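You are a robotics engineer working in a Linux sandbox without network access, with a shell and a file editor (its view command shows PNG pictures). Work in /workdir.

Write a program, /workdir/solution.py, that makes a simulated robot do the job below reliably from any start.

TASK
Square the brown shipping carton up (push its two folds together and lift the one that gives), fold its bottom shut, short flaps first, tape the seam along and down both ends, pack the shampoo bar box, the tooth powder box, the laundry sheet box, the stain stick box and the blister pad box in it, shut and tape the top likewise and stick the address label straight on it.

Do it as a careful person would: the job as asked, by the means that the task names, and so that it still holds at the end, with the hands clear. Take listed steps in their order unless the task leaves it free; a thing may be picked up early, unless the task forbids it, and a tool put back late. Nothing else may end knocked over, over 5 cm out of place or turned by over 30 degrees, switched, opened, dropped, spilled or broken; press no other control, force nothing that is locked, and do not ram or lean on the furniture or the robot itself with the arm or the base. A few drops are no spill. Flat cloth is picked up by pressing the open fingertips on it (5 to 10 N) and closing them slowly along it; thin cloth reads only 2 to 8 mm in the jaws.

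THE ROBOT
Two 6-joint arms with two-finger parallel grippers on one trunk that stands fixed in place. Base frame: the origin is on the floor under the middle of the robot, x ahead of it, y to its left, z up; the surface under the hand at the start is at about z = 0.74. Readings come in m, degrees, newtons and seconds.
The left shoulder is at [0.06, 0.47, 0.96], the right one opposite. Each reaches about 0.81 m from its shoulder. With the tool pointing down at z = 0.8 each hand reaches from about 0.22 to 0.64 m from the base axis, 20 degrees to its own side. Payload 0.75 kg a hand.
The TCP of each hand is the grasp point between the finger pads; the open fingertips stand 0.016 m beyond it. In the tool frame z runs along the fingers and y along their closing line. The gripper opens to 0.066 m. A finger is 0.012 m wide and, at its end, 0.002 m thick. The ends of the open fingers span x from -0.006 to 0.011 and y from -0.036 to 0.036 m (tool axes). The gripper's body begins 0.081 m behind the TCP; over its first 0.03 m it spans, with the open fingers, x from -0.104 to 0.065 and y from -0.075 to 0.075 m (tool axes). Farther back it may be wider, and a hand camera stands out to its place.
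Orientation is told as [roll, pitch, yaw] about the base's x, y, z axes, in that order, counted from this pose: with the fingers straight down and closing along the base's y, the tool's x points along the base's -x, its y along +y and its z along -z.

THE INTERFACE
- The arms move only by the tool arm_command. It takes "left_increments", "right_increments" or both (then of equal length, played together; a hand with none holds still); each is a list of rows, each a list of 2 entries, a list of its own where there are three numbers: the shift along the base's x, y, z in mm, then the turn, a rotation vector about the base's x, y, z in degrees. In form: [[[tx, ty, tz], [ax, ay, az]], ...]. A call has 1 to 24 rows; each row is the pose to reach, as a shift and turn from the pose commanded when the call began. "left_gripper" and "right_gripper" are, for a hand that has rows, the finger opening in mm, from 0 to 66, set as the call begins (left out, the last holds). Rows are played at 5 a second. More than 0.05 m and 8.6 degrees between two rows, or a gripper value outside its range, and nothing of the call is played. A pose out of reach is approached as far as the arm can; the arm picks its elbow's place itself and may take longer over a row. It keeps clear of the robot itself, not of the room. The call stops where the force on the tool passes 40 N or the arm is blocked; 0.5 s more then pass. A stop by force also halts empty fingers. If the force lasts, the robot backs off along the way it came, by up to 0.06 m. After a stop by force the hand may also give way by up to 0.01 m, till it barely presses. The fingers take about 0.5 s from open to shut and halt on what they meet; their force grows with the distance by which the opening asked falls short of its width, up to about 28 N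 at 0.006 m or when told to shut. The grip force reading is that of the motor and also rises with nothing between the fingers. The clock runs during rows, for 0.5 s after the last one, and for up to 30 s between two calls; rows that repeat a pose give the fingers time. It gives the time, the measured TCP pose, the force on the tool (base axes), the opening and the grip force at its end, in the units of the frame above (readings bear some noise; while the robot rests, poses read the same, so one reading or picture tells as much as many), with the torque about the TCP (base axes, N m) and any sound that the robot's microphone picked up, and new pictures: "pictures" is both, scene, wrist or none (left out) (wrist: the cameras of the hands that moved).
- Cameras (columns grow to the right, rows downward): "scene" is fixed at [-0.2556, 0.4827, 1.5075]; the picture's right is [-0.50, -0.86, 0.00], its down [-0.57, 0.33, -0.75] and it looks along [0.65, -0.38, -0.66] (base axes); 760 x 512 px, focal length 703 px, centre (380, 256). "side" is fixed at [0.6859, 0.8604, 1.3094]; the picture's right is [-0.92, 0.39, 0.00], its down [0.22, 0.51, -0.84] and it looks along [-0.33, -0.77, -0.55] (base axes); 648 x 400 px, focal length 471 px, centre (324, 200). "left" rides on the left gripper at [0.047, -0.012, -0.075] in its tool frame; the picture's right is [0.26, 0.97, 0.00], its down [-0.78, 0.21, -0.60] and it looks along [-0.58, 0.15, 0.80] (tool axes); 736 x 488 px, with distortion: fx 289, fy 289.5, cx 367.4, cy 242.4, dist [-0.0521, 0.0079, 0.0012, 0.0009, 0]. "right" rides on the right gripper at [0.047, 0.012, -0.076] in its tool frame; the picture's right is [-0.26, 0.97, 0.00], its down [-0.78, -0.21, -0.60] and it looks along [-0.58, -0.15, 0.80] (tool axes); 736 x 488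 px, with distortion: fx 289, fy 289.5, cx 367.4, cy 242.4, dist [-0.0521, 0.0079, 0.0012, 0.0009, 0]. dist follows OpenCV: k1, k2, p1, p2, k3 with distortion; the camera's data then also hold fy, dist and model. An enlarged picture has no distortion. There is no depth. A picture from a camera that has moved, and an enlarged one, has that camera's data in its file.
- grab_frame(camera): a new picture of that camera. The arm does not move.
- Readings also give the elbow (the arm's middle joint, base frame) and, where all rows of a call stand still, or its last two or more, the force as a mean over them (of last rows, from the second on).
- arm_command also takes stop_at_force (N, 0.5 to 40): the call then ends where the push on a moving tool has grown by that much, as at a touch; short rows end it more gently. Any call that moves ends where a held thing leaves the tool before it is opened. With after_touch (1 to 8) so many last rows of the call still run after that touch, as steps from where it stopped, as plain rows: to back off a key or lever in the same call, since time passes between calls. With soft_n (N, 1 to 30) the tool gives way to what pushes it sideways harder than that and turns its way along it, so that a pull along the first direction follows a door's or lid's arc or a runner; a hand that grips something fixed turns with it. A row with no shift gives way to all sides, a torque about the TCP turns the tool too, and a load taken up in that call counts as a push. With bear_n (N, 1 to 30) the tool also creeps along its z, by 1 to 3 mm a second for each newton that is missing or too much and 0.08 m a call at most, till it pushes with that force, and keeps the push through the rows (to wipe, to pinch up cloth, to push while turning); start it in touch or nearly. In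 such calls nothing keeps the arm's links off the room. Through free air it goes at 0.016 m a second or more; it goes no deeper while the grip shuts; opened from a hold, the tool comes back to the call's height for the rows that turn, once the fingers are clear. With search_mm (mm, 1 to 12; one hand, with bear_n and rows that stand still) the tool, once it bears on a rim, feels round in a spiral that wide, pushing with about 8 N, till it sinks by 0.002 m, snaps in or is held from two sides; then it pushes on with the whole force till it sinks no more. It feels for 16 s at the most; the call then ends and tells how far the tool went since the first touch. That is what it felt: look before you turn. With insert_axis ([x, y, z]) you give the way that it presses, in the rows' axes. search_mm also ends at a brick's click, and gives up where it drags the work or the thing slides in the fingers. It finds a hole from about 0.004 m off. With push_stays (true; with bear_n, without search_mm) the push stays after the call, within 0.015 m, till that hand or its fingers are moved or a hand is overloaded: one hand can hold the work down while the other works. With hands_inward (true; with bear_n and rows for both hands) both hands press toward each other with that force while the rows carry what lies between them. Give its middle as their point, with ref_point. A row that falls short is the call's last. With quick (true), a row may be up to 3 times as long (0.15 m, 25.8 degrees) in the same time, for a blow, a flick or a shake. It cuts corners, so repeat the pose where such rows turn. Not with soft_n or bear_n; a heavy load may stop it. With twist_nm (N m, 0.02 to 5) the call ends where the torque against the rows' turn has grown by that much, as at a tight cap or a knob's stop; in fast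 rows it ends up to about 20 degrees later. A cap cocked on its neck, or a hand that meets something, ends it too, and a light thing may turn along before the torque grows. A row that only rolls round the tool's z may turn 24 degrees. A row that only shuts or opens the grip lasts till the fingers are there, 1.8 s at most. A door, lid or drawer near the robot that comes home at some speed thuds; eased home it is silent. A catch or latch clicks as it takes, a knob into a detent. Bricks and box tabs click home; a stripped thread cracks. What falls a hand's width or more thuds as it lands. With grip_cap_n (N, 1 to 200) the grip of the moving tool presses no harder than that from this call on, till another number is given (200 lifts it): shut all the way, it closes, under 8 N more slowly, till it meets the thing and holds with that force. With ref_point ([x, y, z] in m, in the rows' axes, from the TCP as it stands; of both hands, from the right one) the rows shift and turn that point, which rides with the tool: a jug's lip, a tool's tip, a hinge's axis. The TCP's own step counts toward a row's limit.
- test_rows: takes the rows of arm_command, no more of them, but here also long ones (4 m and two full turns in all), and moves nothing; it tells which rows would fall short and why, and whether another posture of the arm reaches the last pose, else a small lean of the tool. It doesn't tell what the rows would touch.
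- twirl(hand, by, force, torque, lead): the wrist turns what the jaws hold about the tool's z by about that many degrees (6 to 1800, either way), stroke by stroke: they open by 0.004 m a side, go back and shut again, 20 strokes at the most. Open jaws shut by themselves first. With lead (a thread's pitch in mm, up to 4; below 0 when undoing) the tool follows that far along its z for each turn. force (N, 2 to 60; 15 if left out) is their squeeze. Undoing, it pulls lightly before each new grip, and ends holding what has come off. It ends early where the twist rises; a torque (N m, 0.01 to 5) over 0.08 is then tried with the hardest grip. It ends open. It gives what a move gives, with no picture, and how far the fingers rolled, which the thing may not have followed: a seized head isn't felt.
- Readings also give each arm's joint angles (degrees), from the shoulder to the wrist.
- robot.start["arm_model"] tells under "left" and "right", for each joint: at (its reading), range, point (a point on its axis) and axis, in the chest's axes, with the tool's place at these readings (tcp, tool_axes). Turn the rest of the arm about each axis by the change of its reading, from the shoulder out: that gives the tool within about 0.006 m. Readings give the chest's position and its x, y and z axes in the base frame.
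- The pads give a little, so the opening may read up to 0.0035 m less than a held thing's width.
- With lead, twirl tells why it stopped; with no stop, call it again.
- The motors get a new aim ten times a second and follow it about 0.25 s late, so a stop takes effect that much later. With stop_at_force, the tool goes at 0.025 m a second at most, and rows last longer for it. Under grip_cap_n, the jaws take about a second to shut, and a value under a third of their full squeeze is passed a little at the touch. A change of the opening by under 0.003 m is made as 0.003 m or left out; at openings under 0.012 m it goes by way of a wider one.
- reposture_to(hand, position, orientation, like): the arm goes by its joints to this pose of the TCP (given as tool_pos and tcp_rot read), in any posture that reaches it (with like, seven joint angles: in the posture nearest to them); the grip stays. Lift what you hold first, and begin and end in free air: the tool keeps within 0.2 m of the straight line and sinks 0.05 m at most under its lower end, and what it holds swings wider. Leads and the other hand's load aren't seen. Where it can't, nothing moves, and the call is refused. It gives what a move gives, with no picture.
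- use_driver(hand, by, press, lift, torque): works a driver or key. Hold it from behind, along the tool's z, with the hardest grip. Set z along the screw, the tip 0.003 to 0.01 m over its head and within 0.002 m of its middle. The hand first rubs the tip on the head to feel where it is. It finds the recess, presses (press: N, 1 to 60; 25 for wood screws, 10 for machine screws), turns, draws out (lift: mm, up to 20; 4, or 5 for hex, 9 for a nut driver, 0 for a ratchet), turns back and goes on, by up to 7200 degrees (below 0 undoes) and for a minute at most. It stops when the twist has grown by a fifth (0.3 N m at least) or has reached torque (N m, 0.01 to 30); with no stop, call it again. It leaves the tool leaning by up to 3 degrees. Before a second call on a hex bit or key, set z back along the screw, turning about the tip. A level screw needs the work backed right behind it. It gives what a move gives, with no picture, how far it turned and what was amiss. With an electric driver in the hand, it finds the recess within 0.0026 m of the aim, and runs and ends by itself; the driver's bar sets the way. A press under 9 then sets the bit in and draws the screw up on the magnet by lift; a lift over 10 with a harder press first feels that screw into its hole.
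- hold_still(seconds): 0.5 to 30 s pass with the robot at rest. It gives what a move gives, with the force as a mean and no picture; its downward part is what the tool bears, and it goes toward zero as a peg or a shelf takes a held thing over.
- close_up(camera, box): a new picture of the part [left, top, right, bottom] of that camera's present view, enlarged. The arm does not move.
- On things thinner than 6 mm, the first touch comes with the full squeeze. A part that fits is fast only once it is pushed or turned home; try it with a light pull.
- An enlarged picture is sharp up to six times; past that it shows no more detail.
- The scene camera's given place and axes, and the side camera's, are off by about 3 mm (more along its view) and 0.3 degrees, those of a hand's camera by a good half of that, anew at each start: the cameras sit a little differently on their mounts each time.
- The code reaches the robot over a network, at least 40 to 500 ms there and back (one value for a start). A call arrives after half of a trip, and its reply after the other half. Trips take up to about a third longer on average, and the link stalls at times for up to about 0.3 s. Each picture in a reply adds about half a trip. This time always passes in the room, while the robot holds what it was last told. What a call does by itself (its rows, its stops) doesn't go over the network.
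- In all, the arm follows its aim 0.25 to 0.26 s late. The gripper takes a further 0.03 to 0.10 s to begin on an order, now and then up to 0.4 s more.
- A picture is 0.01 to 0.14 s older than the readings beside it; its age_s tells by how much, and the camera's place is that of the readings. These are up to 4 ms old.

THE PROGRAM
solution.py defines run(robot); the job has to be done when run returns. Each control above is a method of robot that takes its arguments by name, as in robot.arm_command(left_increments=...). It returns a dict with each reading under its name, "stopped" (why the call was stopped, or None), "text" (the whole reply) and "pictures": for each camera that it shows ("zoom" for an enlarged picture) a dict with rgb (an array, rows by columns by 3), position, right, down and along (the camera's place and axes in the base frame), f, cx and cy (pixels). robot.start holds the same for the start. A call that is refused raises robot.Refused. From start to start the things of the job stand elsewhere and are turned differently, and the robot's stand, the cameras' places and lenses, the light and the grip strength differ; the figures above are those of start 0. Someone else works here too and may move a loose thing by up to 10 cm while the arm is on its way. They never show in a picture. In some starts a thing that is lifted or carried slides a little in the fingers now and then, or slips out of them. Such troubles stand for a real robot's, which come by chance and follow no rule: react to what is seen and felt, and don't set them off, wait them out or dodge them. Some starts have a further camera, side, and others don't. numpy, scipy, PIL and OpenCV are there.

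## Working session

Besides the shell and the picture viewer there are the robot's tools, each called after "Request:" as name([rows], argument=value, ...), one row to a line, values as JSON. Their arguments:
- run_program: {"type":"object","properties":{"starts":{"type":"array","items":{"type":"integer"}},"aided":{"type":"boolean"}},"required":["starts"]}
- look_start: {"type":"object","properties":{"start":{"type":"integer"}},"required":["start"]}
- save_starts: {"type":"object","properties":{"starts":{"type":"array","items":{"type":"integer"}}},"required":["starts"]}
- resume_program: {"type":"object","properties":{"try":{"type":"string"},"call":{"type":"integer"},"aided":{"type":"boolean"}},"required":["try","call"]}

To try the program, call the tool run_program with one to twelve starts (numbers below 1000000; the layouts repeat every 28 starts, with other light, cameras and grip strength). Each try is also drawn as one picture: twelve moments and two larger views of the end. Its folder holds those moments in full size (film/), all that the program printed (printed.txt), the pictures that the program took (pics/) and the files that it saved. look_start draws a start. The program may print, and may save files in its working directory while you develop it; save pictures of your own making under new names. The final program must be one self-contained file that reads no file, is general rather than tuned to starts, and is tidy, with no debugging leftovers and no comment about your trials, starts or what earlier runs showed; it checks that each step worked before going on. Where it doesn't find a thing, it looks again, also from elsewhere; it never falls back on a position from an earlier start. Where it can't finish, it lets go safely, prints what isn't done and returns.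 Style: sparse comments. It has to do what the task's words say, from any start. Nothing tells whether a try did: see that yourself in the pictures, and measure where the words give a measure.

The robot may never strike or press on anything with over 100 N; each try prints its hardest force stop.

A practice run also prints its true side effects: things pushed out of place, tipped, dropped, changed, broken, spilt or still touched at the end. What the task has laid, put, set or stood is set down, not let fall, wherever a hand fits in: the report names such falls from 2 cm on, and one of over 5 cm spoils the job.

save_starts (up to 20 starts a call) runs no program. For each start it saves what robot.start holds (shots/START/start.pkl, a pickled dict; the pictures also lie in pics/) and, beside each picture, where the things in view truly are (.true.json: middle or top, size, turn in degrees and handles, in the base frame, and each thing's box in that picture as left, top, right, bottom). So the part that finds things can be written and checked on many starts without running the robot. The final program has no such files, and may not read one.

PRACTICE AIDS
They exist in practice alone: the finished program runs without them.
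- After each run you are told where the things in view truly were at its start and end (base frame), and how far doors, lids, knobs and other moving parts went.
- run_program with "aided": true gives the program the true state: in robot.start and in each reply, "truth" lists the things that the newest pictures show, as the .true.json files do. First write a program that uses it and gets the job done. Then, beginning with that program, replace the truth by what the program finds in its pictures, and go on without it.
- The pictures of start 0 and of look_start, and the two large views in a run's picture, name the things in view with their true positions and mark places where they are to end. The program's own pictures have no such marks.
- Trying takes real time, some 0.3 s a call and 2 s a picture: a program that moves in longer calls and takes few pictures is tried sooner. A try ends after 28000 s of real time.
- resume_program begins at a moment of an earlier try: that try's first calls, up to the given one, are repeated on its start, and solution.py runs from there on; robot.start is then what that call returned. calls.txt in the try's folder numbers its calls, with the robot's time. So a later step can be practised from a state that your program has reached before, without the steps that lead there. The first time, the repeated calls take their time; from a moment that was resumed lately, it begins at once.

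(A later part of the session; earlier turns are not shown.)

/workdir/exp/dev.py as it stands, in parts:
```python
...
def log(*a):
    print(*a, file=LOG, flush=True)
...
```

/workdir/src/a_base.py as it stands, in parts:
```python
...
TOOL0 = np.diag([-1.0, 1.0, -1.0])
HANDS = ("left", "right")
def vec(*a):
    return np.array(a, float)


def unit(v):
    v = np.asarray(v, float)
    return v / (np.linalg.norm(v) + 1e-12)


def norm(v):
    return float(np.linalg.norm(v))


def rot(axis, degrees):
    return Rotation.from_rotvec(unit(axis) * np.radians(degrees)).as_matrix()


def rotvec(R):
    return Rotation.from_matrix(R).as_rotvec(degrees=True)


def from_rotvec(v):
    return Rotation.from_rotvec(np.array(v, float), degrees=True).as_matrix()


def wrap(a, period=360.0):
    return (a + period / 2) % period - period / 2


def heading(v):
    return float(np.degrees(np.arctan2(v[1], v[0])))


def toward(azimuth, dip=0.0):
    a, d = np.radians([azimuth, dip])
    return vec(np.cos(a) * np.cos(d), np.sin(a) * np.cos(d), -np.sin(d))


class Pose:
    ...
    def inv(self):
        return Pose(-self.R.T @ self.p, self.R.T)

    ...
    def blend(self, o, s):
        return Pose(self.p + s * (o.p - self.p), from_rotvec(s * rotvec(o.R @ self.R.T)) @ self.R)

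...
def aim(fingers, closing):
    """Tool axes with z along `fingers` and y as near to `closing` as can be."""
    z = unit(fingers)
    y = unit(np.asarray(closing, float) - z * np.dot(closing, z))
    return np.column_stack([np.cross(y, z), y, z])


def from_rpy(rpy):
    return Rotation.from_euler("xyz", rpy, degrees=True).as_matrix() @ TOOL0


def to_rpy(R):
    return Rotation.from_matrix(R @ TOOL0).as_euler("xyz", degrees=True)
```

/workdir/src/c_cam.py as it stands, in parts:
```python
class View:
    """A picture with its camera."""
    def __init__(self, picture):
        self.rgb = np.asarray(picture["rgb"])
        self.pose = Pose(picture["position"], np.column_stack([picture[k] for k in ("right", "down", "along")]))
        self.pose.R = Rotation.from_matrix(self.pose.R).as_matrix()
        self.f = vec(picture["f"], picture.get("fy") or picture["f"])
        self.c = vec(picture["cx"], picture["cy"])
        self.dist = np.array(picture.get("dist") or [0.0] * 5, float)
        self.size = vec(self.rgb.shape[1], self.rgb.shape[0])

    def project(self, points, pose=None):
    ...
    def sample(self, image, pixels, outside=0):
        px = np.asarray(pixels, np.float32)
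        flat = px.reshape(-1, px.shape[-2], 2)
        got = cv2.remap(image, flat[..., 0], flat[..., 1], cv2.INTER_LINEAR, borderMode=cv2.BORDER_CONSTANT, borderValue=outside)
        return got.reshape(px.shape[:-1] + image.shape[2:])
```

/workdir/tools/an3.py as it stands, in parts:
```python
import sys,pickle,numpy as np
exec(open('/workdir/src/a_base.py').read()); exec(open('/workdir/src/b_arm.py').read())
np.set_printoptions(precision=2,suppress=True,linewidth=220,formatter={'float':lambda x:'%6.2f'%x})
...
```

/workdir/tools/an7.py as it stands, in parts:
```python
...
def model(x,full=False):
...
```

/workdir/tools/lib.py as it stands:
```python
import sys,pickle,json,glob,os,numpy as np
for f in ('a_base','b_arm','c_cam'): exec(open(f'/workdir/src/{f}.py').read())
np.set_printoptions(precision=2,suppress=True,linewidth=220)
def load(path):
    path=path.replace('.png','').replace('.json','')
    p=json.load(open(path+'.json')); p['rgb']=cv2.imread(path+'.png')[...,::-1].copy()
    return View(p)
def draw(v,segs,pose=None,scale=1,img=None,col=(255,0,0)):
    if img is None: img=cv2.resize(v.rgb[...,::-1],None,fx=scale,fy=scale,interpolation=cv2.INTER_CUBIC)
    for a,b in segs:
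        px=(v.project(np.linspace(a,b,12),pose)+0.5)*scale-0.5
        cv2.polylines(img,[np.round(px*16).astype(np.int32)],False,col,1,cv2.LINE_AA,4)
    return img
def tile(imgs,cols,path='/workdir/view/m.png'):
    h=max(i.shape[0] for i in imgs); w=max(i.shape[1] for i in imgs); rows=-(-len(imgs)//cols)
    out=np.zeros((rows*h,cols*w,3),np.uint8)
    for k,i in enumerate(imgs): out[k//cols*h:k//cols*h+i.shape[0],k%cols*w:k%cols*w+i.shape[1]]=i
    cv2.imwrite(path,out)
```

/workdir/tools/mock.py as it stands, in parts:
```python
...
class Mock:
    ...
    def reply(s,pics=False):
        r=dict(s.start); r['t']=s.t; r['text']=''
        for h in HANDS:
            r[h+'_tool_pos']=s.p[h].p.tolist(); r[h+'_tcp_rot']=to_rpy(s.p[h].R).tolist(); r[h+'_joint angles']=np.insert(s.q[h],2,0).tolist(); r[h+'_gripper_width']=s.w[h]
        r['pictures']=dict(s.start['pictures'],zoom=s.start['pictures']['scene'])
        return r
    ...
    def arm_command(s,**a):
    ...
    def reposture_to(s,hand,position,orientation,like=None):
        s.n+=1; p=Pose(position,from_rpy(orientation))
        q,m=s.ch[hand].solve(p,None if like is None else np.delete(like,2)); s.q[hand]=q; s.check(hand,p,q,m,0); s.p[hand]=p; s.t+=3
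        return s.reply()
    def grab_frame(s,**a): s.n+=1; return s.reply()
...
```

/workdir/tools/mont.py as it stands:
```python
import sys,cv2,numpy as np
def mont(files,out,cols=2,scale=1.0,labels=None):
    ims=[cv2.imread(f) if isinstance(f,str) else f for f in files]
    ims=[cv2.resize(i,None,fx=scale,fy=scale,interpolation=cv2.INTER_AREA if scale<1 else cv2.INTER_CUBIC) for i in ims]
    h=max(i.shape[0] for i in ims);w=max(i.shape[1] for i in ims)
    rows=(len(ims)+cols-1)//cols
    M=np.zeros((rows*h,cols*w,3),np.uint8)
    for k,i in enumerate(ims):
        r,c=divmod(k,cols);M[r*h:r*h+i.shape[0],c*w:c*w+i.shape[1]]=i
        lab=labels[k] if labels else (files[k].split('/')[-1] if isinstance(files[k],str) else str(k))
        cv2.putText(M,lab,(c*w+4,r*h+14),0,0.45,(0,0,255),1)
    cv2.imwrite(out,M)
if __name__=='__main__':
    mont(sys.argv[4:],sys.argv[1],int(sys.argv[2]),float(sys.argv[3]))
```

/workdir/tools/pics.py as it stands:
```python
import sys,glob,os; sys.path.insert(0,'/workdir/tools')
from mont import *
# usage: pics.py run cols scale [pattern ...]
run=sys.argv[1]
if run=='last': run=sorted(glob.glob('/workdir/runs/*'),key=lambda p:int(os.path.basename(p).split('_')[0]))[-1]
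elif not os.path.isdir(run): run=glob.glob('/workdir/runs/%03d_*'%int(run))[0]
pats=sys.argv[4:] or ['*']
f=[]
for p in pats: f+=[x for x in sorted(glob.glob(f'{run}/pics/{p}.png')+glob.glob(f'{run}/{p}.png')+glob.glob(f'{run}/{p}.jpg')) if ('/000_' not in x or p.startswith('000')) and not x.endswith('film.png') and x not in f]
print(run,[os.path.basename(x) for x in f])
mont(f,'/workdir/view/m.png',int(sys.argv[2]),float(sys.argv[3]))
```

```bash
cd /workdir; mkdir -p old; cp src/b_arm.py exp/dev.py old/; cat > src/b_arm.py <<'E'
class Chain:
    """One arm's kinematics, taken from the robot's own description."""

    def __init__(self, model, chest):
        keep = [0, 1, 3, 4, 5, 6]
        self.at = np.array(model["at"])[keep]
        self.range = np.array(model["range"])[keep]
        self.point = np.array(model["point"])[keep] + chest
        self.axis = np.array([unit(a) for a in np.array(model["axis"])[keep]])
        self.tool = Pose(np.array(model["tcp"]) + chest, Rotation.from_matrix(np.array(model["tool_axes"]).T).as_matrix())
        self.shoulder, elbow, wrist = self.point[1], self.point[2], self.point[4]
        self.upper, self.fore, self.hand = norm(elbow - self.shoulder), norm(wrist - elbow), norm(self.tool.p - wrist)
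        self.side = self.axis[0][2]
        self.crank = np.degrees(np.arccos((elbow - self.shoulder)[2] / self.upper))
        self.crank *= np.sign(np.dot(elbow - self.shoulder, toward(self.side * self.at[0])))
        self.crank -= self.at[1]

    def solve(self, pose, near=None):
        """Joint angles for a tool pose and their margin to the limits (degrees; below 0: out of reach)."""
        w = pose.p - self.hand * pose.R[:, 2] - self.shoulder
        azimuth, d = heading(w), norm(w)
        c = (d * d - self.upper ** 2 - self.fore ** 2) / (2 * self.upper * self.fore)
        bend = np.degrees(np.arccos(np.clip(c, -1, 1)))
        lean = np.degrees(np.arctan2(np.hypot(w[0], w[1]), w[2]))
        lean -= np.degrees(np.arctan2(self.fore * np.sin(np.radians(bend)), self.upper + self.fore * np.cos(np.radians(bend))))
        local = (rot(Z, azimuth) @ rot(Y, lean + bend)).T @ pose.R
        b = np.degrees(np.arccos(np.clip(local[2, 2], -1, 1)))
        a = heading(local[:, 2])
        best = None
        for roll, pitch in ((a, b), (wrap(a + 180), -b)):
            spin = heading(((rot(Z, roll) @ rot(Y, pitch)).T @ local)[:, 0])
            q = vec(self.side * azimuth, lean - self.crank, bend + self.crank, self.side * roll, pitch, self.side * spin)
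            if near is not None:
                q[[3, 5]] = near[[3, 5]] + wrap(q[[3, 5]] - near[[3, 5]])
            cost = abs(q[3]) if near is None else np.abs(q - near)[3:].sum()
            if best is None or cost < best[0]:
                best = cost, q
        q = best[1]
        margin = min((q - self.range[:, 0]).min(), (self.range[:, 1] - q).min(), (self.upper + self.fore - d) * 1000)
        return q, margin

    def links(self, q):
        """A point and the axis of each joint, and the tool pose."""
        p, R, points, axes = vec(0, 0, 0), np.eye(3), [], []
        for k in range(6):
            points.append(p + R @ self.point[k])
            axes.append(R @ self.axis[k])
            R = R @ rot(self.axis[k], q[k] - self.at[k])
            p = points[k] - R @ self.point[k]
        return np.array(points), np.array(axes), Pose(p, R) @ self.tool

    def forward(self, q):
        return self.links(q)[2]

    def jacobian(self, q):
        points, axes, tool = self.links(q)
        return np.vstack([np.cross(axes, tool.p - points).T, axes.T])

    def gravity(self, q, load=None):
        """Joint torques of the arm's own weight and of a load (kg, place in the tool frame)."""
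        points, axes, tool = self.links(q)
        masses = [(1, 0.8, (points[1] + points[2]) / 2), (2, 0.9, (points[2] + points[4]) / 2), (5, 0.8, tool @ vec(0, 0, -0.1))]
        if load:
            masses.append((5, load[0], tool @ load[1]))
        return sum(9.8 * m * (np.cross(p - points, -Z) * axes).sum(1) * (np.arange(6) <= last) for last, m, p in masses)


class Arm:
    """Turns true tool poses into commands that make up for sag, joint friction and encoder offsets."""

    FRICTION = vec(0.15, 0.22, 0.33, 0.22, 0.18, 0.14)
    LOADED_FRICTION = vec(0, 0.08, 0.02, 0, 0, 0)
    SAG = vec(0, 0.15, 0.14, 0.62, 0.35, 1.0)
    FLEX = vec(0, 0.03, 0.1, 0.5, 0.1, 0)

    def __init__(self, name, start):
        self.name = name
        self.chain = Chain(start["arm_model"][name], np.array(start["chest position"], float))
        self.offset, self.bias, self.way = np.zeros((3, 6))
        self.lens = Pose(vec(0, 0, 0))
        self.load = None
        self.read(start)
        self.let_be()
        self.sent = self.chain.forward(self.q - self.SAG * self.chain.gravity(self.q))

    def read(self, reply):
        self.told = Pose(reply[self.name + "_tool_pos"], from_rpy(reply[self.name + "_tcp_rot"]))
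        self.q = self.chain.solve(self.told, np.delete(reply[self.name + "_joint angles"], 2))[0]
        self.width = reply[self.name + "_gripper_width"]

    def true_joints(self, q):
        return q + self.offset + self.FLEX * self.chain.gravity(q, self.load)

    @property
    def pose(self):
        return self.chain.forward(self.true_joints(self.q))

    def let_be(self):
        """Take the place where the tool stands as its goal."""
        self.goal, self.aim = self.pose, self.q.copy()

    def command(self, pose):
        q = self.chain.solve(pose, self.aim + self.offset)[0] - self.offset
        weight = self.chain.gravity(q, self.load)
        q -= self.FLEX * weight
        step = q - self.aim
        self.way = np.clip(self.way + step / 0.04, -1, 1)
        self.bias *= np.exp(-np.abs(step).max() / 40)
        self.goal, self.aim = pose, q
        band = self.FRICTION + self.LOADED_FRICTION * np.abs(weight)
        return self.chain.forward(q - self.SAG * weight + band * self.way - self.bias)

    def learn(self):
        """Put what the free arm is off by down to the model."""
        self.bias = np.clip(self.bias + self.q - self.aim, -2, 2)
        self.aim = self.q.copy()

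    @property
    def lag(self):
        return self.goal.p - self.pose.p
E
python3 - <<'E'
s=open('/workdir/src/a_base.py').read()
s=s.replace('''    return Rotation.from_rotvec(unit(axis) * np.radians(degrees)).as_matrix()
''','''    return from_rotvec(unit(axis) * degrees)
''').replace('''    return Rotation.from_rotvec(np.array(v, float), degrees=True).as_matrix()
''','''    return cv2.Rodrigues(np.radians(np.array(v, float)))[0]
''')
open('/workdir/src/a_base.py','w').write(s)
E
cat > src/d_robot.py <<'E'
class Trouble(Exception):
    """A step did not work."""


class Machine:
    """Both arms and the cameras."""

    def __init__(self, robot):
        self.robot = robot
        self.left, self.right = (Arm(name, robot.start) for name in HANDS)
        self.arms = {"left": self.left, "right": self.right}
        self.fixed = {name: View(p) for name, p in robot.start["pictures"].items() if name in ("scene", "side")}
        self.stopped = None

    def take(self, reply):
        for arm in self.arms.values():
            arm.read(reply)
        self.stopped = reply.get("stopped")
        return reply

    def move(self, left=None, right=None, speed=0.15, turn=32.0, grip=None, rest=0, ease=True, **options):
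        """Take the hands along their poses, leg by leg in step (speed in m/s, turn in degrees/s; grip: mm by hand)."""
        grip = dict(grip or {})
        paths = {name: [] for name in grip}
        paths.update({name: [p] if isinstance(p, Pose) else list(p) for name, p in zip(HANDS, (left, right)) if p is not None})
        legs = max(1, *map(len, paths.values()))
        for name, path in paths.items():
            path.insert(0, self.arms[name].goal)
            path += [path[-1]] * (legs + 1 - len(path))
        gaps = np.array([[path[k].gap(path[k + 1]) for k in range(legs)] for path in paths.values()])
        marks = np.r_[0, np.cumsum((gaps / (0.2 * vec(speed, turn))).max((0, 2)) + 1e-6)]
        tail = min(0.25 * marks[-1], 0.3) if ease and marks[-1] > 0.5 else 0
        times = np.linspace(0, marks[-1] - tail, int(np.ceil(marks[-1] - tail - 1e-3)) + 1)[1:].tolist()
        times += [marks[-1]] * (rest + (tail > 0 or not times))
        places = np.interp(times, marks, np.arange(legs + 1))
        for first in range(0, len(places), 24):
            call = dict(options)
            for name, path in paths.items():
                arm, rows = self.arms[name], []
                for s in places[first:first + 24]:
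                    k = min(int(s), legs - 1)
                    pose = arm.command(path[k].blend(path[k + 1], s - k))
                    rows.append([(1000 * (pose.p - arm.sent.p)).tolist(), rotvec(pose.R @ arm.sent.R.T).tolist()])
                arm.sent = pose
                call[name + "_increments"] = rows
                if name in grip:
                    call[name + "_gripper"] = float(grip.pop(name))
            self.take(self.robot.arm_command(**call))
            if self.stopped:
                for name in paths:
                    arm = self.arms[name]
                    arm.let_be()
                    arm.sent = arm.told
                return False
        return True

    def settle(self, *arms, within=0.0008, tries=2):
        """Bring free hands exactly to their goals."""
        for _ in range(tries):
            off = [arm for arm in arms if norm(arm.lag) > within]
            if not off:
                break
            for arm in off:
                arm.learn()
            self.move(**{arm.name: arm.goal for arm in off})

    def swing(self, left=None, right=None, **options):
        """Go through free air by the joints. A goal is a pose or joint angles."""
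        paths = {}
        for name, goal in zip(HANDS, (left, right)):
            if goal is not None:
                arm = self.arms[name]
                here = arm.chain.solve(arm.goal, arm.aim + arm.offset)[0]
                there = arm.chain.solve(goal)[0] if isinstance(goal, Pose) else goal
                paths[name] = [arm.chain.forward(here + s * (there - here)) for s in np.linspace(0, 1, 25)[1:]]
        return self.move(**paths, **{"speed": 0.2, **options})

    def reposture(self, arm, pose, joints=None):
        q = (arm.chain.solve(pose)[0] if joints is None else joints) - arm.offset
        q -= (arm.SAG + arm.FLEX) * arm.chain.gravity(q, arm.load)
        sent = arm.chain.forward(q)
        self.take(self.robot.reposture_to(hand=arm.name, position=sent.p.tolist(), orientation=to_rpy(sent.R).tolist(), like=np.insert(q, 2, 0).tolist()))
        arm.sent = sent
        arm.let_be()

    def hand_view(self, arm):
        view = View(self.robot.grab_frame(camera=arm.name)["pictures"][arm.name])
        view.arm, view.q, view.mount = arm, arm.q.copy(), arm.told.inv() @ view.pose
        view.pose = arm.pose @ view.mount @ arm.lens
        return view
E
cat > src/e_fit.py <<'E'
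def refine(residuals, x, spread, scale, rounds=3):
    """Robust Gauss-Newton fit of x, held near 0 by its spread."""
    x = np.array(x, float)
    for _ in range(rounds):
        r = residuals(x)
        J = np.column_stack([(residuals(x + 0.01 * d) - r) / 0.01 for d in np.eye(len(x))])
        step = np.zeros(len(x))
        for _ in range(5):
            w = 1 / (1 + ((r + J @ step) / scale) ** 2) / scale ** 2
            H = J.T @ (J * w[:, None]) + np.diag(spread ** -2.0)
            step = -np.linalg.solve(H, J.T @ (w * r) + x / spread ** 2)
        x += step
    return x, np.sqrt(np.diag(np.linalg.inv(H)))


def tones(view):
    """Per pixel: log of red over blue, of red over green, and of the brightness."""
    if not hasattr(view, "tones"):
        f = np.log(cv2.GaussianBlur(view.rgb.astype(np.float32), (0, 0), 0.6) + 6)
        view.tones = np.dstack([f[..., 0] - f[..., 2], f[..., 0] - f[..., 1], f.mean(2)])
    return view.tones


def find_edges(view, camera, points, along, outward, reach, face):
    """Look across each model edge for where the colour `face` ends. Gives which were found, the pixels and normals."""
    px = view.project(points, camera)
    t = view.project(points + 1e-3 * along, camera) - px
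    t /= np.linalg.norm(t, axis=1)[:, None] + 1e-9
    n = np.column_stack([t[:, 1], -t[:, 0]])
    n *= np.sign(((view.project(points + 1e-3 * outward, camera) - px) * n).sum(1))[:, None]
    s = np.arange(-reach - 3, reach + 3.1, 0.5)
    line = px[:, None] + s[None, :, None] * n[:, None]
    profile = np.mean([view.sample(tones(view), line + k * t[:, None]) for k in (-1, 0, 1)], 0)
    f = np.dstack([profile[..., 0], np.exp(profile[..., 2] - face[2])])
    inside = (np.abs(profile[:, :-6] - face) < (0.15, 0.07, 0.5)).all(2)
    beyond = np.pad(profile[:, 20:, 2], ((0, 0), (0, 14)), "edge") > face[2] - 0.9
    step = np.linalg.norm(f[:, 6:] - f[:, :-6], axis=2) * inside * np.exp(-0.5 * (s[3:-3] / reach) ** 2)
    k, rows = step.argmax(1), np.arange(len(px))
    fine = np.linalg.norm(f[:, 4:-2] - f[:, 2:-4], axis=2)
    w = np.maximum(fine - 0.3 * fine[rows, k][:, None], 0) * (np.abs(np.arange(step.shape[1]) - k[:, None]) <= 3)
    found = px + ((w * s[3:-3]).sum(1) / (w.sum(1) + 1e-9))[:, None] * n
    good = (step[rows, k] > 0.2) & (view.sample(tones(view), (found + 7 * n)[None])[0, :, 2] > face[2] - 0.9)
    return np.nonzero(good)[0], found[good], n[good]
E
sed -i '/beyond = np.pad/d' src/e_fit.py
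cat > src/g_calib.py <<'E'
def flat_outline(slots):
    """Points on the rim of the flat carton's upper face, with the rim's direction and its outward side."""
    left, slot, right, gap = -LONG / 2, SHORT - LONG / 2, SHORT + LONG / 2, 0.0025
    at = lambda u, w: vec(u, w, 0.0068 + 0.0059 * min((u - left) / SHORT, 1))
    sides = [(at(left, -0.045), at(left, 0.045), -X, 5), (at(right, -0.045), at(right, 0.045), X, 5)]
    for s in (1, -1):
        near, short, long = s * 0.055, s * 0.1338, s * 0.1366
        sides += [(at(left + gap, short), at(slot - gap, short), s * Y, 8), (at(slot + gap, long), at(right - gap, long), s * Y, 14),
                  (at(left + gap, near), at(left + gap, short), -X, 5), (at(right - gap, near), at(right - gap, long), X, 5)]
        if slots:
            sides += [(at(slot - gap, near), at(slot - gap, short), X, 4), (at(slot + gap, near), at(slot + gap, long), -X, 4)]
    rows = [(p, unit(b - a), out) for a, b, out, n in sides for p in np.linspace(a, b, n + 2)[1:-1]]
    return [np.array(column) for column in zip(*rows)]


def calibrate(views, flat):
    """Fit the joints' zero errors, the hand cameras' mounts and the flat carton's pose to pictures of the carton."""
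    arms = sorted({v.arm for v in views if v.arm}, key=lambda arm: arm.name)
    spread = np.r_[8, 8, 1.5, [1.2, 0.7, 0.5, 3.5, 1.2, 3.5, 1.2, 1.2, 1.2, 0.2, 0.2, 0.2] * len(arms), [2, 2, 3, 0.2, 0.2, 0.2] * sum(not v.arm for v in views)]
    shift = lambda y: Pose(y[:3] / 1000, from_rotvec(y[3:6]))
    carton = lambda x: flat @ Pose(vec(x[0], x[1], 0) / 1000, rot(Z, x[2]))
    bent = [v.q + v.arm.FLEX * v.arm.chain.gravity(v.q) if v.arm else None for v in views]

    def cameras(x):
        rest = iter(x[3 + 12 * len(arms):].reshape(-1, 6))
        for v, q in zip(views, bent):
            if v.arm:
                y = x[3 + 12 * arms.index(v.arm):]
                yield v.arm.chain.forward(q + y[:6]) @ v.mount @ shift(y[6:12])
            else:
                yield v.pose @ shift(next(rest))

    x = np.zeros(len(spread))
    for reach in (45, 30, 18, 10, 5, 3):
        points, along, outward = flat_outline(reach <= 5)
        place, seen = carton(x), []
        for v, camera in zip(views, cameras(x)):
            inner = v.sample(tones(v), v.project(place @ (0.6 * points + 0.4 * points.mean(0)), camera)[None])[0]
            face = np.median(inner[inner[:, 2] > np.percentile(inner[:, 2], 85) - 0.5], 0)
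            seen.append(find_edges(v, camera, place @ points, along @ place.R.T, outward @ place.R.T, reach, face))

        def residuals(x):
            rim = carton(x) @ points
            return np.concatenate([((v.project(rim[k], camera) - px) * n).sum(1) for v, camera, (k, px, n) in zip(views, cameras(x), seen)])

        x, doubt = refine(residuals, x, spread, max(reach / 4, 0.8), 2)
    for k, arm in enumerate(arms):
        arm.offset, arm.lens = x[3 + 12 * k:][:6], shift(x[3 + 12 * k + 6:])
        arm.let_be()
    return carton(x), np.mean(np.abs(residuals(x)) < 1.5), doubt
E
cat > src/f_carton.py <<'E'
TABLE = 0.74
LONG, SHORT, CARD = 0.24, 0.17, 0.0035
E
sed -i 's/        self.size = vec(self.rgb.shape\[1\], self.rgb.shape\[0\])/&\n        self.arm = None/' src/c_cam.py
sed -i "s/for f in ('a_base','b_arm','c_cam'): exec(open(f'\/workdir\/src\/{f}.py').read())/for f in sorted(glob.glob('\/workdir\/src\/*.py')): exec(compile(open(f).read(),f,'exec'))/" tools/lib.py
cat > tools/t_cal.py <<'E'
exec(open('/workdir/tools/lib.py').read())
import time
rng=np.random.default_rng(0)
for n in (11,9,22):
    rec=pickle.load(open(f'/workdir/runs/012_start{n}/rec.pkl','rb')); st=pickle.load(open(f'/workdir/shots/{n}/start.pkl','rb'))
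    t=[t for t in rec[0]['r']['truth'] if t['name']=='brown shipping carton'][0]; C0=Pose([*t['centre'][:2],0.74],rot(Z,t['yaw']))
    arms={h:Arm(h,st) for h in HANDS}; V={}
    for h in HANDS:
        V[h]=[]
        for f,c in zip(sorted(glob.glob(f'/workdir/runs/012_start{n}/pics/*_{h}.png'))[1:],rec[::3]):
            a=arms[h]; a.read(c['r']); v=load(f); v.arm,v.q,v.mount=a,a.q.copy(),a.told.inv()@v.pose; V[h].append(v)
    fixed=[View(st['pictures'][k]) for k in('scene','side')]
    def test():
        out=[]
        for h,sg in(('left',1),('right',-1)):
            a=arms[h]
            for P in (Pose([.4,sg*.1,.76],TOOL0),Pose([.42,sg*.12,.85],aim(-sg*Y,X)),Pose([.4,0,.9],aim(toward(-sg*50,40),toward(-sg*50+90)))):
                out.append(a.chain.forward(a.chain.solve(P)[0]+a.offset).p-P.p)
        return np.array(out)*1000
    t0=time.time(); C,ok,d=calibrate(V['left']+V['right']+fixed,C0); ref=test()
    print(n,'full %.1fs'%(time.time()-t0),(C.p-C0.p)*1000,heading(C.R[:,0]),ok,[a.offset for a in arms.values()]); print(np.round(ref).tolist())
    for k in range(4):
        i=rng.choice(12,5,False); t0=time.time()
        C,ok,d=calibrate([V[h][j] for h in HANDS for j in i]+fixed,C0@Pose([.005,-.004,0],rot(Z,1)))
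        print('  sub %.1fs'%(time.time()-t0),(C.p-C0.p)*1000,round(ok,2),np.linalg.norm(test()-ref,axis=1))
E
python3 tools/t_cal.py
```

```text
11 full 3.0s [-1.25 -3.78  0.  ] -90.16191087073125 0.908695652173913 [array([ 0.19, -0.04, -0.47,  1.03, -0.69,  3.18]), array([ 0.16, -0.48,  0.21, -1.76, -0.04,  1.42])]
[[0.0, -7.0, 2.0], [3.0, -2.0, 6.0], [-1.0, -5.0, 5.0], [3.0, -2.0, 3.0], [-7.0, 1.0, 1.0], [-1.0, 0.0, 4.0]]
  sub 1.1s [-3.27 -4.49  0.  ] 0.91 [3.46 4.2  4.9  1.21 1.45 1.7 ]
  sub 1.1s [-0.74 -2.73  0.  ] 0.92 [1.29 2.1  1.97 2.58 2.38 2.57]
  sub 1.1s [-3.66 -2.61  0.  ] 0.95 [2.22 3.54 3.26 2.53 2.29 2.8 ]
  sub 1.0s [-0.93 -3.88  0.  ] 0.92 [0.29 0.47 0.47 3.73 3.66 3.85]
9 full 2.8s [-1.37 -4.46  0.  ] -94.62599458575643 0.9506802721088435 [array([-0.6 , -0.31, -0.19,  3.48, -0.46,  0.45]), array([ 1.16, -0.44,  0.18, -4.56,  0.43, -1.62])]
[[-1.0, -6.0, 4.0], [15.0, 4.0, 10.0], [4.0, 1.0, 5.0], [2.0, -3.0, 4.0], [-21.0, 6.0, -5.0], [-8.0, 5.0, 4.0]]
  sub 1.2s [-2.05 -4.08  0.  ] 0.96 [0.83 0.59 0.77 1.76 1.55 1.93]
  sub 1.1s [ 0.2  -3.47  0.  ] 0.96 [2.94 5.01 4.46 2.37 3.   2.58]
  sub 1.1s [-0.07 -4.25  0.  ] 0.97 [1.98 2.   1.85 1.13 0.47 0.7 ]
  sub 1.0s [-1.3  -3.96  0.  ] 0.96 [1.21 1.23 1.04 0.82 0.97 1.2 ]
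22 full 2.6s [2.8  1.62 0.  ] -86.20478284530633 0.9581706636921361 [array([ 1.06,  0.01, -0.13, -2.73, -1.78,  1.64]), array([-0.17, -0.29, -0.51,  0.86, -0.75,  4.97])]
[[4.0, -7.0, 1.0], [-17.0, -6.0, 2.0], [-10.0, -12.0, 5.0], [4.0, 6.0, 5.0], [5.0, -0.0, 8.0], [2.0, 3.0, 8.0]]
  sub 1.0s [1.54 1.5  0.  ] 0.96 [0.75 0.71 0.53 2.92 3.43 3.45]
  sub 1.0s [2.87 2.5  0.  ] 0.95 [1.35 1.24 1.6  2.03 1.51 2.02]
  sub 1.0s [2.5  2.45 0.  ] 0.98 [1.53 1.69 1.66 2.26 1.76 2.53]
  sub 1.0s [2.84 3.17 0.  ] 0.98 [1.32 2.18 2.08 1.48 1.72 1.9 ]
```

```bash
cd /workdir; cat >> tools/lib.py <<'E'
def truth(n):
    th={}
    for f in glob.glob(f'/workdir/shots/{n}/pics/*.true.json'):
        for t in json.load(open(f))['things']: th[t['name'].replace('brown shipping carton','C').strip()]=t
    return th
def start(n): return pickle.load(open(f'/workdir/shots/{n}/start.pkl','rb'))
def flat_of(n):
    t=truth(n)['C']; return Pose([*t['centre'][:2],0.74],rot(Z,t['yaw']))
E
cat > tools/d_cal.py <<'E'
exec(open('/workdir/tools/lib.py').read())
rng=np.random.default_rng(1)
st=start(0); arms={h:Arm(h,st) for h in HANDS}; views={h:View(st['pictures'][h]) for h in HANDS}
mount={h:arms[h].told.inv()@views[h].pose for h in HANDS}
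free={}
for h in HANDS:
    ims=[cv2.imread(f).mean(2) for f in glob.glob(f'/workdir/runs/012_start*/pics/*_{h}.png')]
    free[h]=np.percentile(ims,80,axis=0)>70
flats=[flat_of(n) for n in (0,1,7,11,13,17,22,9,5,20)]
rim,al,ou=[a[::3] for a in flat_outline(False)]
def look(h,c,target):
    sg=1 if h=='left' else -1
    p=vec(c[0],sg*c[1],c[2]); d=unit(target-p)
    R=rot(d,sg*c[3])@aim(d,np.cross(Z,d))@rot(Y,c[4])
    return Pose(p,R)
def info(h,c,C):
    a=arms[h]; P=look(h,c,C@vec(.085,0,0)); q,m=a.chain.solve(P)
    body=P@np.array([[-.104,0,-.1],[0,.075,-.09],[0,-.075,-.09],[.065,0,-.08],[0,0,-.2]])
    if m<10 or q[4]<15 or abs(q[5])>140 or abs(q[3])>100 or body[:,2].min()<0.88: return None,q
    v=views[h]; pts=C@rim; sh=lambda y:Pose(y[:3]/1000,from_rotvec(y[3:6]))
    def f(x): return v.project(C@Pose(vec(x[12],x[13],0)/1000,rot(Z,x[14]))@rim,a.chain.forward(q+x[:6])@mount[h]@sh(x[6:12]))
    px=f(np.zeros(15)); t=v.project(pts+1e-3*al@C.R.T,P@mount[h])-px; t/=np.linalg.norm(t,axis=1)[:,None]+1e-9; n=np.c_[t[:,1],-t[:,0]]
    ok=(px>10).all(1)&(px<v.size-10).all(1); ip=np.clip(px,0,v.size-1).astype(int); ok&=free[h][ip[:,1],ip[:,0]]
    J=np.column_stack([((f(0.01*d)-px)*n).sum(1)/0.01 for d in np.eye(15)])[ok]
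    H=J.T@J/0.8**2
    return H,q
prior=np.diag(np.r_[1.2,0.7,0.5,3.5,1.2,3.5,1.2,1.2,1.2,0.2,0.2,0.2,2,2,0.3]**-2.0)
T={}
for h,sg in(('left',1),('right',-1)):
    a=arms[h]; T[h]=np.vstack([np.c_[a.chain.jacobian(a.chain.solve(P)[0])[:3]*17.45,np.zeros((3,6)),-np.eye(3)[:,:2],np.zeros(3)] for P in (Pose([.4,sg*.1,.76],TOOL0),Pose([.42,sg*.12,.85],aim(-sg*Y,X)),Pose([.4,0,.9],aim(toward(-sg*50,40),toward(-sg*50+90))))])
cands=[]
while len(cands)<150:
    c=np.round(vec(rng.uniform(.24,.56),rng.uniform(.12,.42),rng.uniform(.9,1.12),rng.uniform(-180,180),rng.uniform(-5,25)),2); c[3:]=np.round(c[3:]/5)*5
    I=[]
    for h in HANDS:
        for C in flats:
            H,q=info(h,c,C)
            if H is None: break
            I.append(H)
        else: continue
        break
    else: cands.append((c,np.array(I),q))
def cost(S):
    H=sum(cands[i][1] for i in S)+prior; Cv=np.linalg.inv(H); k=len(flats)
    return np.mean([np.sqrt(np.trace(T[HANDS[j//k]]@Cv[j]@T[HANDS[j//k]].T)/3) for j in range(2*k)])
for N in (3,4,5):
    S=list(range(N))
    for it in range(3):
        for j in range(N): S[j]=min(range(len(cands)),key=lambda i:cost(S[:j]+[i]+S[j+1:]) if i not in S[:j]+S[j+1:] else 99)
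    print(N,cost(S))
    for i in S: print('   ',cands[i][0].tolist(),np.round(cands[i][2]))
E
time python3 tools/d_cal.py
```

```text
Traceback (most recent call last):
  File "/workdir/tools/d_cal.py", line 3, in <module>
    st=start(0); arms={h:Arm(h,st) for h in HANDS}; views={h:View(st['pictures'][h]) for h in HANDS}
                                                             ~~~~^^^^^^^^^^^^^^^^^^^
  File "/workdir/src/c_cam.py", line 10, in __init__
    self.dist = np.array(picture.get("dist") or [0.0] * 5, float)
                         ^^^^^^^^^^^^^^^^^^^^^^^^^^^^^^^^
ValueError: The truth value of an array with more than one element is ambiguous. Use a.any() or a.all()

real	0m0.601s
user	0m0.714s
sys	0m0.061s
```

```bash
cd /workdir; sed -i 's/np.array(picture.get("dist") or \[0.0\] \* 5, float)/np.array(picture.get("dist", np.zeros(5)), float)/; s/picture.get("fy") or picture\["f"\]/picture.get("fy", picture["f"])/' src/c_cam.py; time python3 tools/d_cal.py
```

```text
Traceback (most recent call last):
  File "/workdir/tools/d_cal.py", line 9, in <module>
    flats=[flat_of(n) for n in (0,1,7,11,13,17,22,9,5,20)]
           ~~~~~~~^^^
  File "<string>", line 26, in flat_of
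KeyError: 'C'

real	0m2.965s
user	0m2.581s
sys	0m0.532s
```

```bash
cd /workdir; python3 - <<'E'
exec(open('/workdir/tools/lib.py').read())
for n in range(28):
    t=truth(n)
    if 'C' not in t: print(n,[ (k,v.get('centre'),v.get('axis')) for k,v in t.items() if k.startswith('C')][:6])
E
cat tools/layouts2.py
```

```text
7 [('C inside', None, None), ('C left bottom flap', [0.306, -0.058, 0.749], [0.98, 0.18, 0.03]), ('C back top flap', [0.475, 0.16, 0.752], [-0.98, -0.18, 0.0]), ('C left wall', [0.29, 0.03, 0.749], [0.18, -0.98, 0.0]), ('C front bottom flap', [0.341, -0.056, 0.742], [-0.98, -0.18, 0.0]), ('C right top flap', [0.51, 0.162, 0.745], [0.98, 0.18, 0.03])]
import json,pickle,glob,numpy as np
for s in range(28):
    th={}
    for f in glob.glob(f'shots/{s}/pics/*.true.json'):
        for t in json.load(open(f))['things']: th[t['name']]=t
    st=pickle.load(open(f'shots/{s}/start.pkl','rb'))
    def g(n):
        t=th.get(n)
        return '-' if t is None else '%.2f,%.2f,%d'%(*t.get('centre',t.get('top'))[:2],t['yaw'])
    print(s,'cart',g('brown shipping carton'),'in',g('brown shipping carton inside'),'lab',g('address label'),'gun',g('red tape gun'),'|',*[g(n+' box') for n in('shampoo bar','tooth powder','laundry sheet','stain stick','blister pad')], st['chest position'], st['arm_model']['left']['point'][1])
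    for n in th:
        if not any(k in n for k in('carton','box','label','gun')): print('   other',th[n])
    if s==10: print(th['red tape gun'])
```

```bash
cd /workdir; python3 - <<'E'
s=open('tools/lib.py').read()
s=s[:s.index('def flat_of')]+'''def flat_from(th):
    if 'C' in th: t=th['C']; return Pose([*t['centre'][:2],0.74],rot(Z,t['yaw']))
    t=th['C left wall']; R=rot(Z,heading(t['axis'])+90); return Pose(vec(*t['centre'][:2],0.74)+0.035*R[:,0],R)
def flat_of(n): return flat_from(truth(n))
'''
open('tools/lib.py','w').write(s)
E
time python3 tools/d_cal.py; python3 tools/layouts2.py | cut -d'[' -f1
```

```text
3 2.6291242920940543
    [0.26, 0.32, 0.93, -100.0, 20.0] [-12.  -2. 155.  76.  76. -45.]
    [0.47, 0.28, 0.94, -95.0, 15.0] [  3.  32.  89.  59.  88. -21.]
    [0.33, 0.13, 0.95, -30.0, 20.0] [ 44.   2. 115.  28.  37.  -6.]
4 2.3920666338059458
    [0.47, 0.28, 0.94, -95.0, 15.0] [  3.  32.  89.  59.  88. -21.]
    [0.54, 0.38, 0.93, 105.0, 15.0] [-12.  37.  88.  71.  85. 124.]
    [0.33, 0.13, 0.95, -30.0, 20.0] [ 44.   2. 115.  28.  37.  -6.]
    [0.26, 0.32, 0.93, -100.0, 20.0] [-12.  -2. 155.  76.  76. -45.]
5 2.2797008553696023
    [0.47, 0.28, 0.94, -95.0, 15.0] [  3.  32.  89.  59.  88. -21.]
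    [0.24, 0.18, 1.03, 30.0, 20.0] [ 70. -19. 122. -25.  54.   6.]
    [0.28, 0.29, 1.03, -135.0, 15.0] [  1. -29. 146.  74.  65.  30.]
    [0.27, 0.41, 0.99, -10.0, 20.0] [-24. -28. 142.  45.  78. -99.]
    [0.54, 0.38, 0.93, 105.0, 15.0] [-12.  37.  88.  71.  85. 124.]
0 cart 0.45,0.08,-99 in 0.41,0.09,-99 lab 0.52,-0.45,-78 gun - | 0.27,0.30,-28 0.38,0.28,-41 0.29,0.47,-89 0.49,0.27,-157 0.45,0.44,-33 
1 cart 0.32,-0.01,-84 in 0.28,-0.01,-84 lab 0.60,-0.46,-121 gun - | 0.30,0.20,100 0.36,0.37,18 0.51,0.34,149 0.24,0.33,-129 0.56,0.14,-24 
2 cart 0.35,0.09,-91 in 0.31,0.10,-91 lab 0.47,-0.44,-114 gun - | 0.27,0.51,117 0.45,0.50,-16 0.39,0.30,-120 0.58,0.13,-32 0.54,0.40,-84 
3 cart 0.45,0.06,-90 in 0.41,0.06,-90 lab 0.56,-0.48,-90 gun - | 0.35,0.23,-109 0.53,0.41,-146 0.35,0.42,-60 0.68,0.29,-68 0.68,0.18,-123 
4 cart 0.45,0.06,-90 in 0.41,0.06,-90 lab 0.56,-0.48,-90 gun - | 0.35,0.21,-172 0.34,0.33,2 0.43,0.35,-107 0.54,0.24,175 0.66,0.20,-173 
5 cart 0.36,0.04,-93 in 0.32,0.04,-93 lab 0.63,-0.49,-102 gun - | 0.39,0.43,-22 0.27,0.45,14 0.36,0.31,123 0.64,0.08,31 0.55,0.20,-8 
6 cart 0.49,0.00,-115 in 0.45,0.02,-115 lab 0.47,-0.58,-62 gun - | 0.57,0.21,-156 0.32,0.42,122 0.28,0.14,169 0.57,0.35,71 0.41,0.30,90 
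7 cart - in 0.33,-0.01,10 lab 0.44,-0.46,-128 gun - | 0.35,0.50,-129 0.27,0.27,21 0.39,0.35,-87 0.47,0.29,-97 0.51,0.46,89 
8 cart 0.44,0.15,-113 in 0.40,0.17,-113 lab 0.47,-0.41,-109 gun - | 0.27,0.35,-158 0.36,0.50,77 0.47,0.39,-105 0.63,0.14,-147 0.57,0.44,-170 
9 cart 0.45,0.09,-94 in 0.40,0.10,-94 lab 0.54,-0.46,-97 gun - | 0.37,0.38,-178 0.51,0.36,-23 0.60,0.47,5 0.55,0.56,-170 0.73,0.31,-6 
10 cart 0.45,0.20,-91 in 0.41,0.21,-91 lab 0.50,-0.35,-122 gun 0.49,-0.16,17 | 0.41,0.45,90 0.31,0.41,48 0.52,0.57,-46 0.65,0.42,-125 0.55,0.44,-83 
{'name': 'red tape gun', 'centre': 
11 cart 0.50,0.15,-90 in 0.46,0.15,-90 lab 0.61,-0.38,-90 gun 0.52,-0.24,10 | 0.36,0.34,88 0.38,0.53,-56 0.48,0.38,-88 0.60,0.41,93 0.73,0.41,-45 
12 cart 0.46,0.10,-92 in 0.42,0.10,-92 lab 0.61,-0.43,-90 gun - | 0.57,0.35,-37 0.42,0.40,-170 0.71,0.35,110 0.66,0.18,49 0.61,0.45,-45 
13 cart 0.40,-0.13,-59 in 0.36,-0.16,-59 lab 0.68,-0.55,-89 gun 0.46,-0.54,12 | 0.32,0.05,86 0.43,0.08,149 0.46,0.38,138 0.53,0.17,-19 0.66,-0.16,-106 
14 cart 0.37,0.06,-94 in 0.33,0.06,-94 lab 0.50,-0.50,-112 gun - | 0.43,0.24,29 0.24,0.39,-124 0.60,0.07,-116 0.42,0.42,128 0.58,0.26,100 
15 cart 0.44,0.22,-89 in 0.39,0.22,-89 lab 0.68,-0.31,-81 gun - | 0.63,0.49,-11 0.49,0.57,104 0.38,0.47,158 0.65,0.15,90 0.70,0.35,129 
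16 cart 0.39,0.21,-78 in 0.34,0.20,-78 lab 0.47,-0.35,-79 gun - | 0.26,0.38,-14 0.36,0.59,81 0.48,0.54,62 0.37,0.47,58 0.60,0.23,137 
17 cart 0.29,0.07,-90 in 0.25,0.07,-90 lab 0.53,-0.46,-69 gun - | 0.39,0.48,154 0.26,0.48,-83 0.32,0.31,-169 0.58,0.35,-153 0.56,0.07,-122 
18 cart 0.38,0.01,-64 in 0.34,-0.01,-64 lab 0.55,-0.49,-86 gun - | 0.35,0.30,-47 0.35,0.44,129 0.48,0.44,-145 0.48,0.27,171 0.62,0.26,-43 
19 cart 0.50,0.20,-87 in 0.45,0.19,-87 lab 0.54,-0.40,-77 gun - | 0.44,0.38,-67 0.46,0.59,-41 0.70,0.46,101 0.71,0.18,-135 0.59,0.40,-60 
20 cart 0.45,0.15,-79 in 0.40,0.15,-79 lab 0.39,-0.39,-116 gun - | 0.38,0.40,177 0.28,0.37,128 0.40,0.50,143 0.68,0.21,96 0.62,0.36,-146 
21 cart 0.43,0.18,-86 in 0.39,0.18,-86 lab 0.64,-0.37,-74 gun - | 0.39,0.42,-93 0.41,0.58,-131 0.57,0.41,-89 0.69,0.47,-165 0.70,0.26,68 
22 cart 0.40,0.04,-86 in 0.36,0.04,-86 lab 0.56,-0.48,-90 gun - | 0.34,0.30,49 0.33,0.45,85 0.43,0.28,-88 0.67,0.17,108 0.57,0.31,-175 
23 cart 0.49,0.14,-91 in 0.45,0.14,-91 lab 0.43,-0.47,-82 gun 0.44,-0.28,-3 | 0.30,0.20,-110 0.34,0.46,-67 0.44,0.52,105 0.64,0.31,14 0.39,0.32,166 
24 cart 0.40,0.06,-90 in 0.36,0.06,-90 lab 0.51,-0.48,-90 gun 0.42,-0.34,10 | 0.27,0.31,33 0.50,0.24,34 0.58,0.37,-21 0.44,0.41,2 0.60,-0.06,166 
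25 cart 0.45,0.15,-90 in 0.41,0.15,-90 lab 0.56,-0.38,-90 gun - | 0.41,0.39,78 0.63,0.40,109 0.67,0.18,175 0.62,0.05,87 0.68,0.30,-1 
26 cart 0.42,0.14,-96 in 0.38,0.15,-96 lab 0.65,-0.30,-75 gun - | 0.50,0.54,-27 0.39,0.50,83 0.30,0.35,-26 0.45,0.38,-91 0.56,0.41,50 
27 cart 0.42,0.16,-113 in 0.38,0.18,-113 lab 0.45,-0.39,-83 gun 0.49,-0.17,23 | 0.47,0.63,33 0.33,0.61,56 0.29,0.40,141 0.52,0.40,-81 0.52,0.54,-90 
real	0m15.638s
user	0m15.235s
sys	0m0.476s
```

```bash
cd /workdir; ls runs/012_start23/pics/*.png pics | tr '\n' ' '; python3 tools/pics.py runs/012_start23 3 0.7 '*_right' '*zoom'
```

```text
runs/012_start23/pics/000_left.png runs/012_start23/pics/000_right.png runs/012_start23/pics/000_scene.png runs/012_start23/pics/000_side.png runs/012_start23/pics/002_right.png runs/012_start23/pics/003_right.png runs/012_start23/pics/005_right.png runs/012_start23/pics/006_right.png runs/012_start23/pics/006_scene.png runs/012_start23/pics/007_zoom.png runs/012_start23/pics/010_right.png runs/012_start23/pics/010_scene.png runs/012_start23/pics/011_zoom.png runs/012_start23/pics/012_zoom.png  pics: runs/012_start23 ['002_right.png', '003_right.png', '005_right.png', '006_right.png', '010_right.png', '007_zoom.png', '011_zoom.png', '012_zoom.png']
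```

View /workdir/view/m.png

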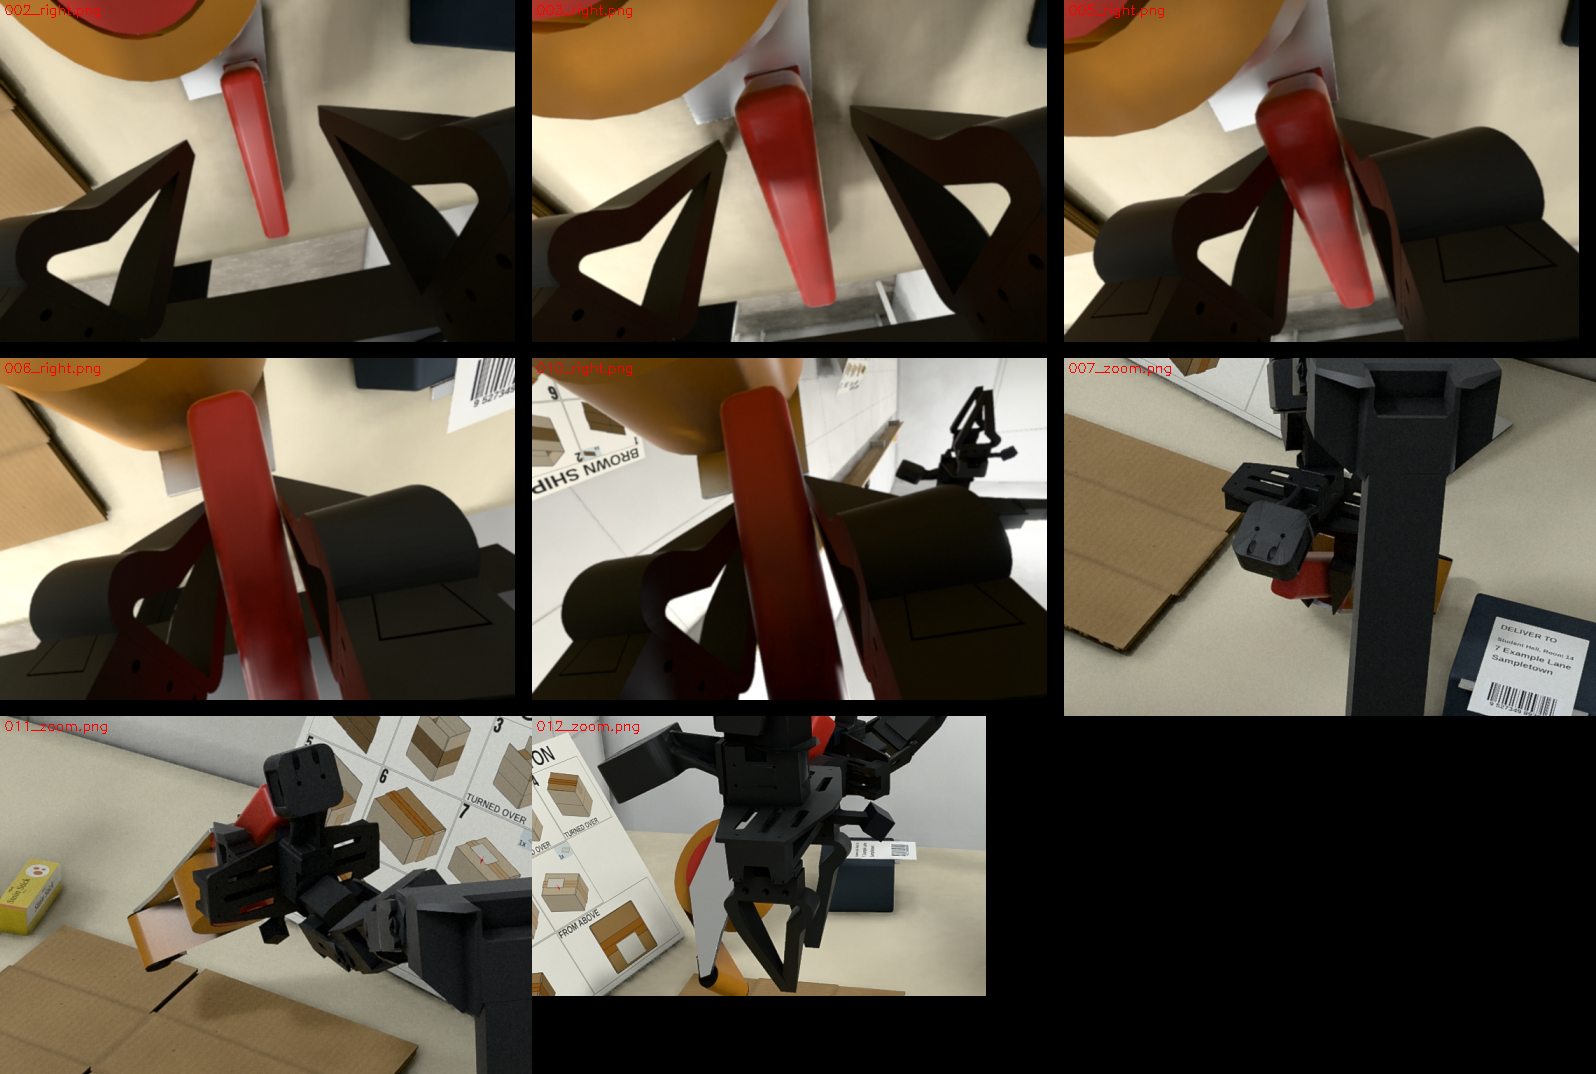

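```bash
cd /workdir; for r in runs/00[3-7]*; do echo $r $(ls $r/pics | grep png | grep -v ^000 | tr '\n' ' '); done; python3 tools/pics.py runs/003_start7 3 0.65 '*zoom' '*_right'
```

```text
runs/003_start7 001_zoom.png 002_zoom.png 003_zoom.png 004_zoom.png 005_zoom.png
runs/004_start8 001_zoom.png 002_zoom.png 003_zoom.png 004_zoom.png 005_right.png 007_right.png 007_scene.png 008_right.png
runs/005_start0 011_zoom.png 012_zoom.png 015_side.png 017_side.png 020_side.png 022_side.png 024_side.png 026_side.png 027_zoom.png 028_zoom.png
runs/006_start0 007_side.png 009_side.png 011_side.png 013_side.png 014_zoom.png 017_scene.png 019_scene.png 021_scene.png 023_scene.png 025_scene.png 027_scene.png 029_scene.png 031_scene.png 033_scene.png 035_scene.png 037_scene.png 038_side.png
runs/007_start3 006_zoom.png 007_zoom.png 010_scene.png 011_scene.png 012_scene.png 013_zoom.png 014_zoom.png
runs/003_start7 ['001_zoom.png', '002_zoom.png', '003_zoom.png', '004_zoom.png', '005_zoom.png']
```

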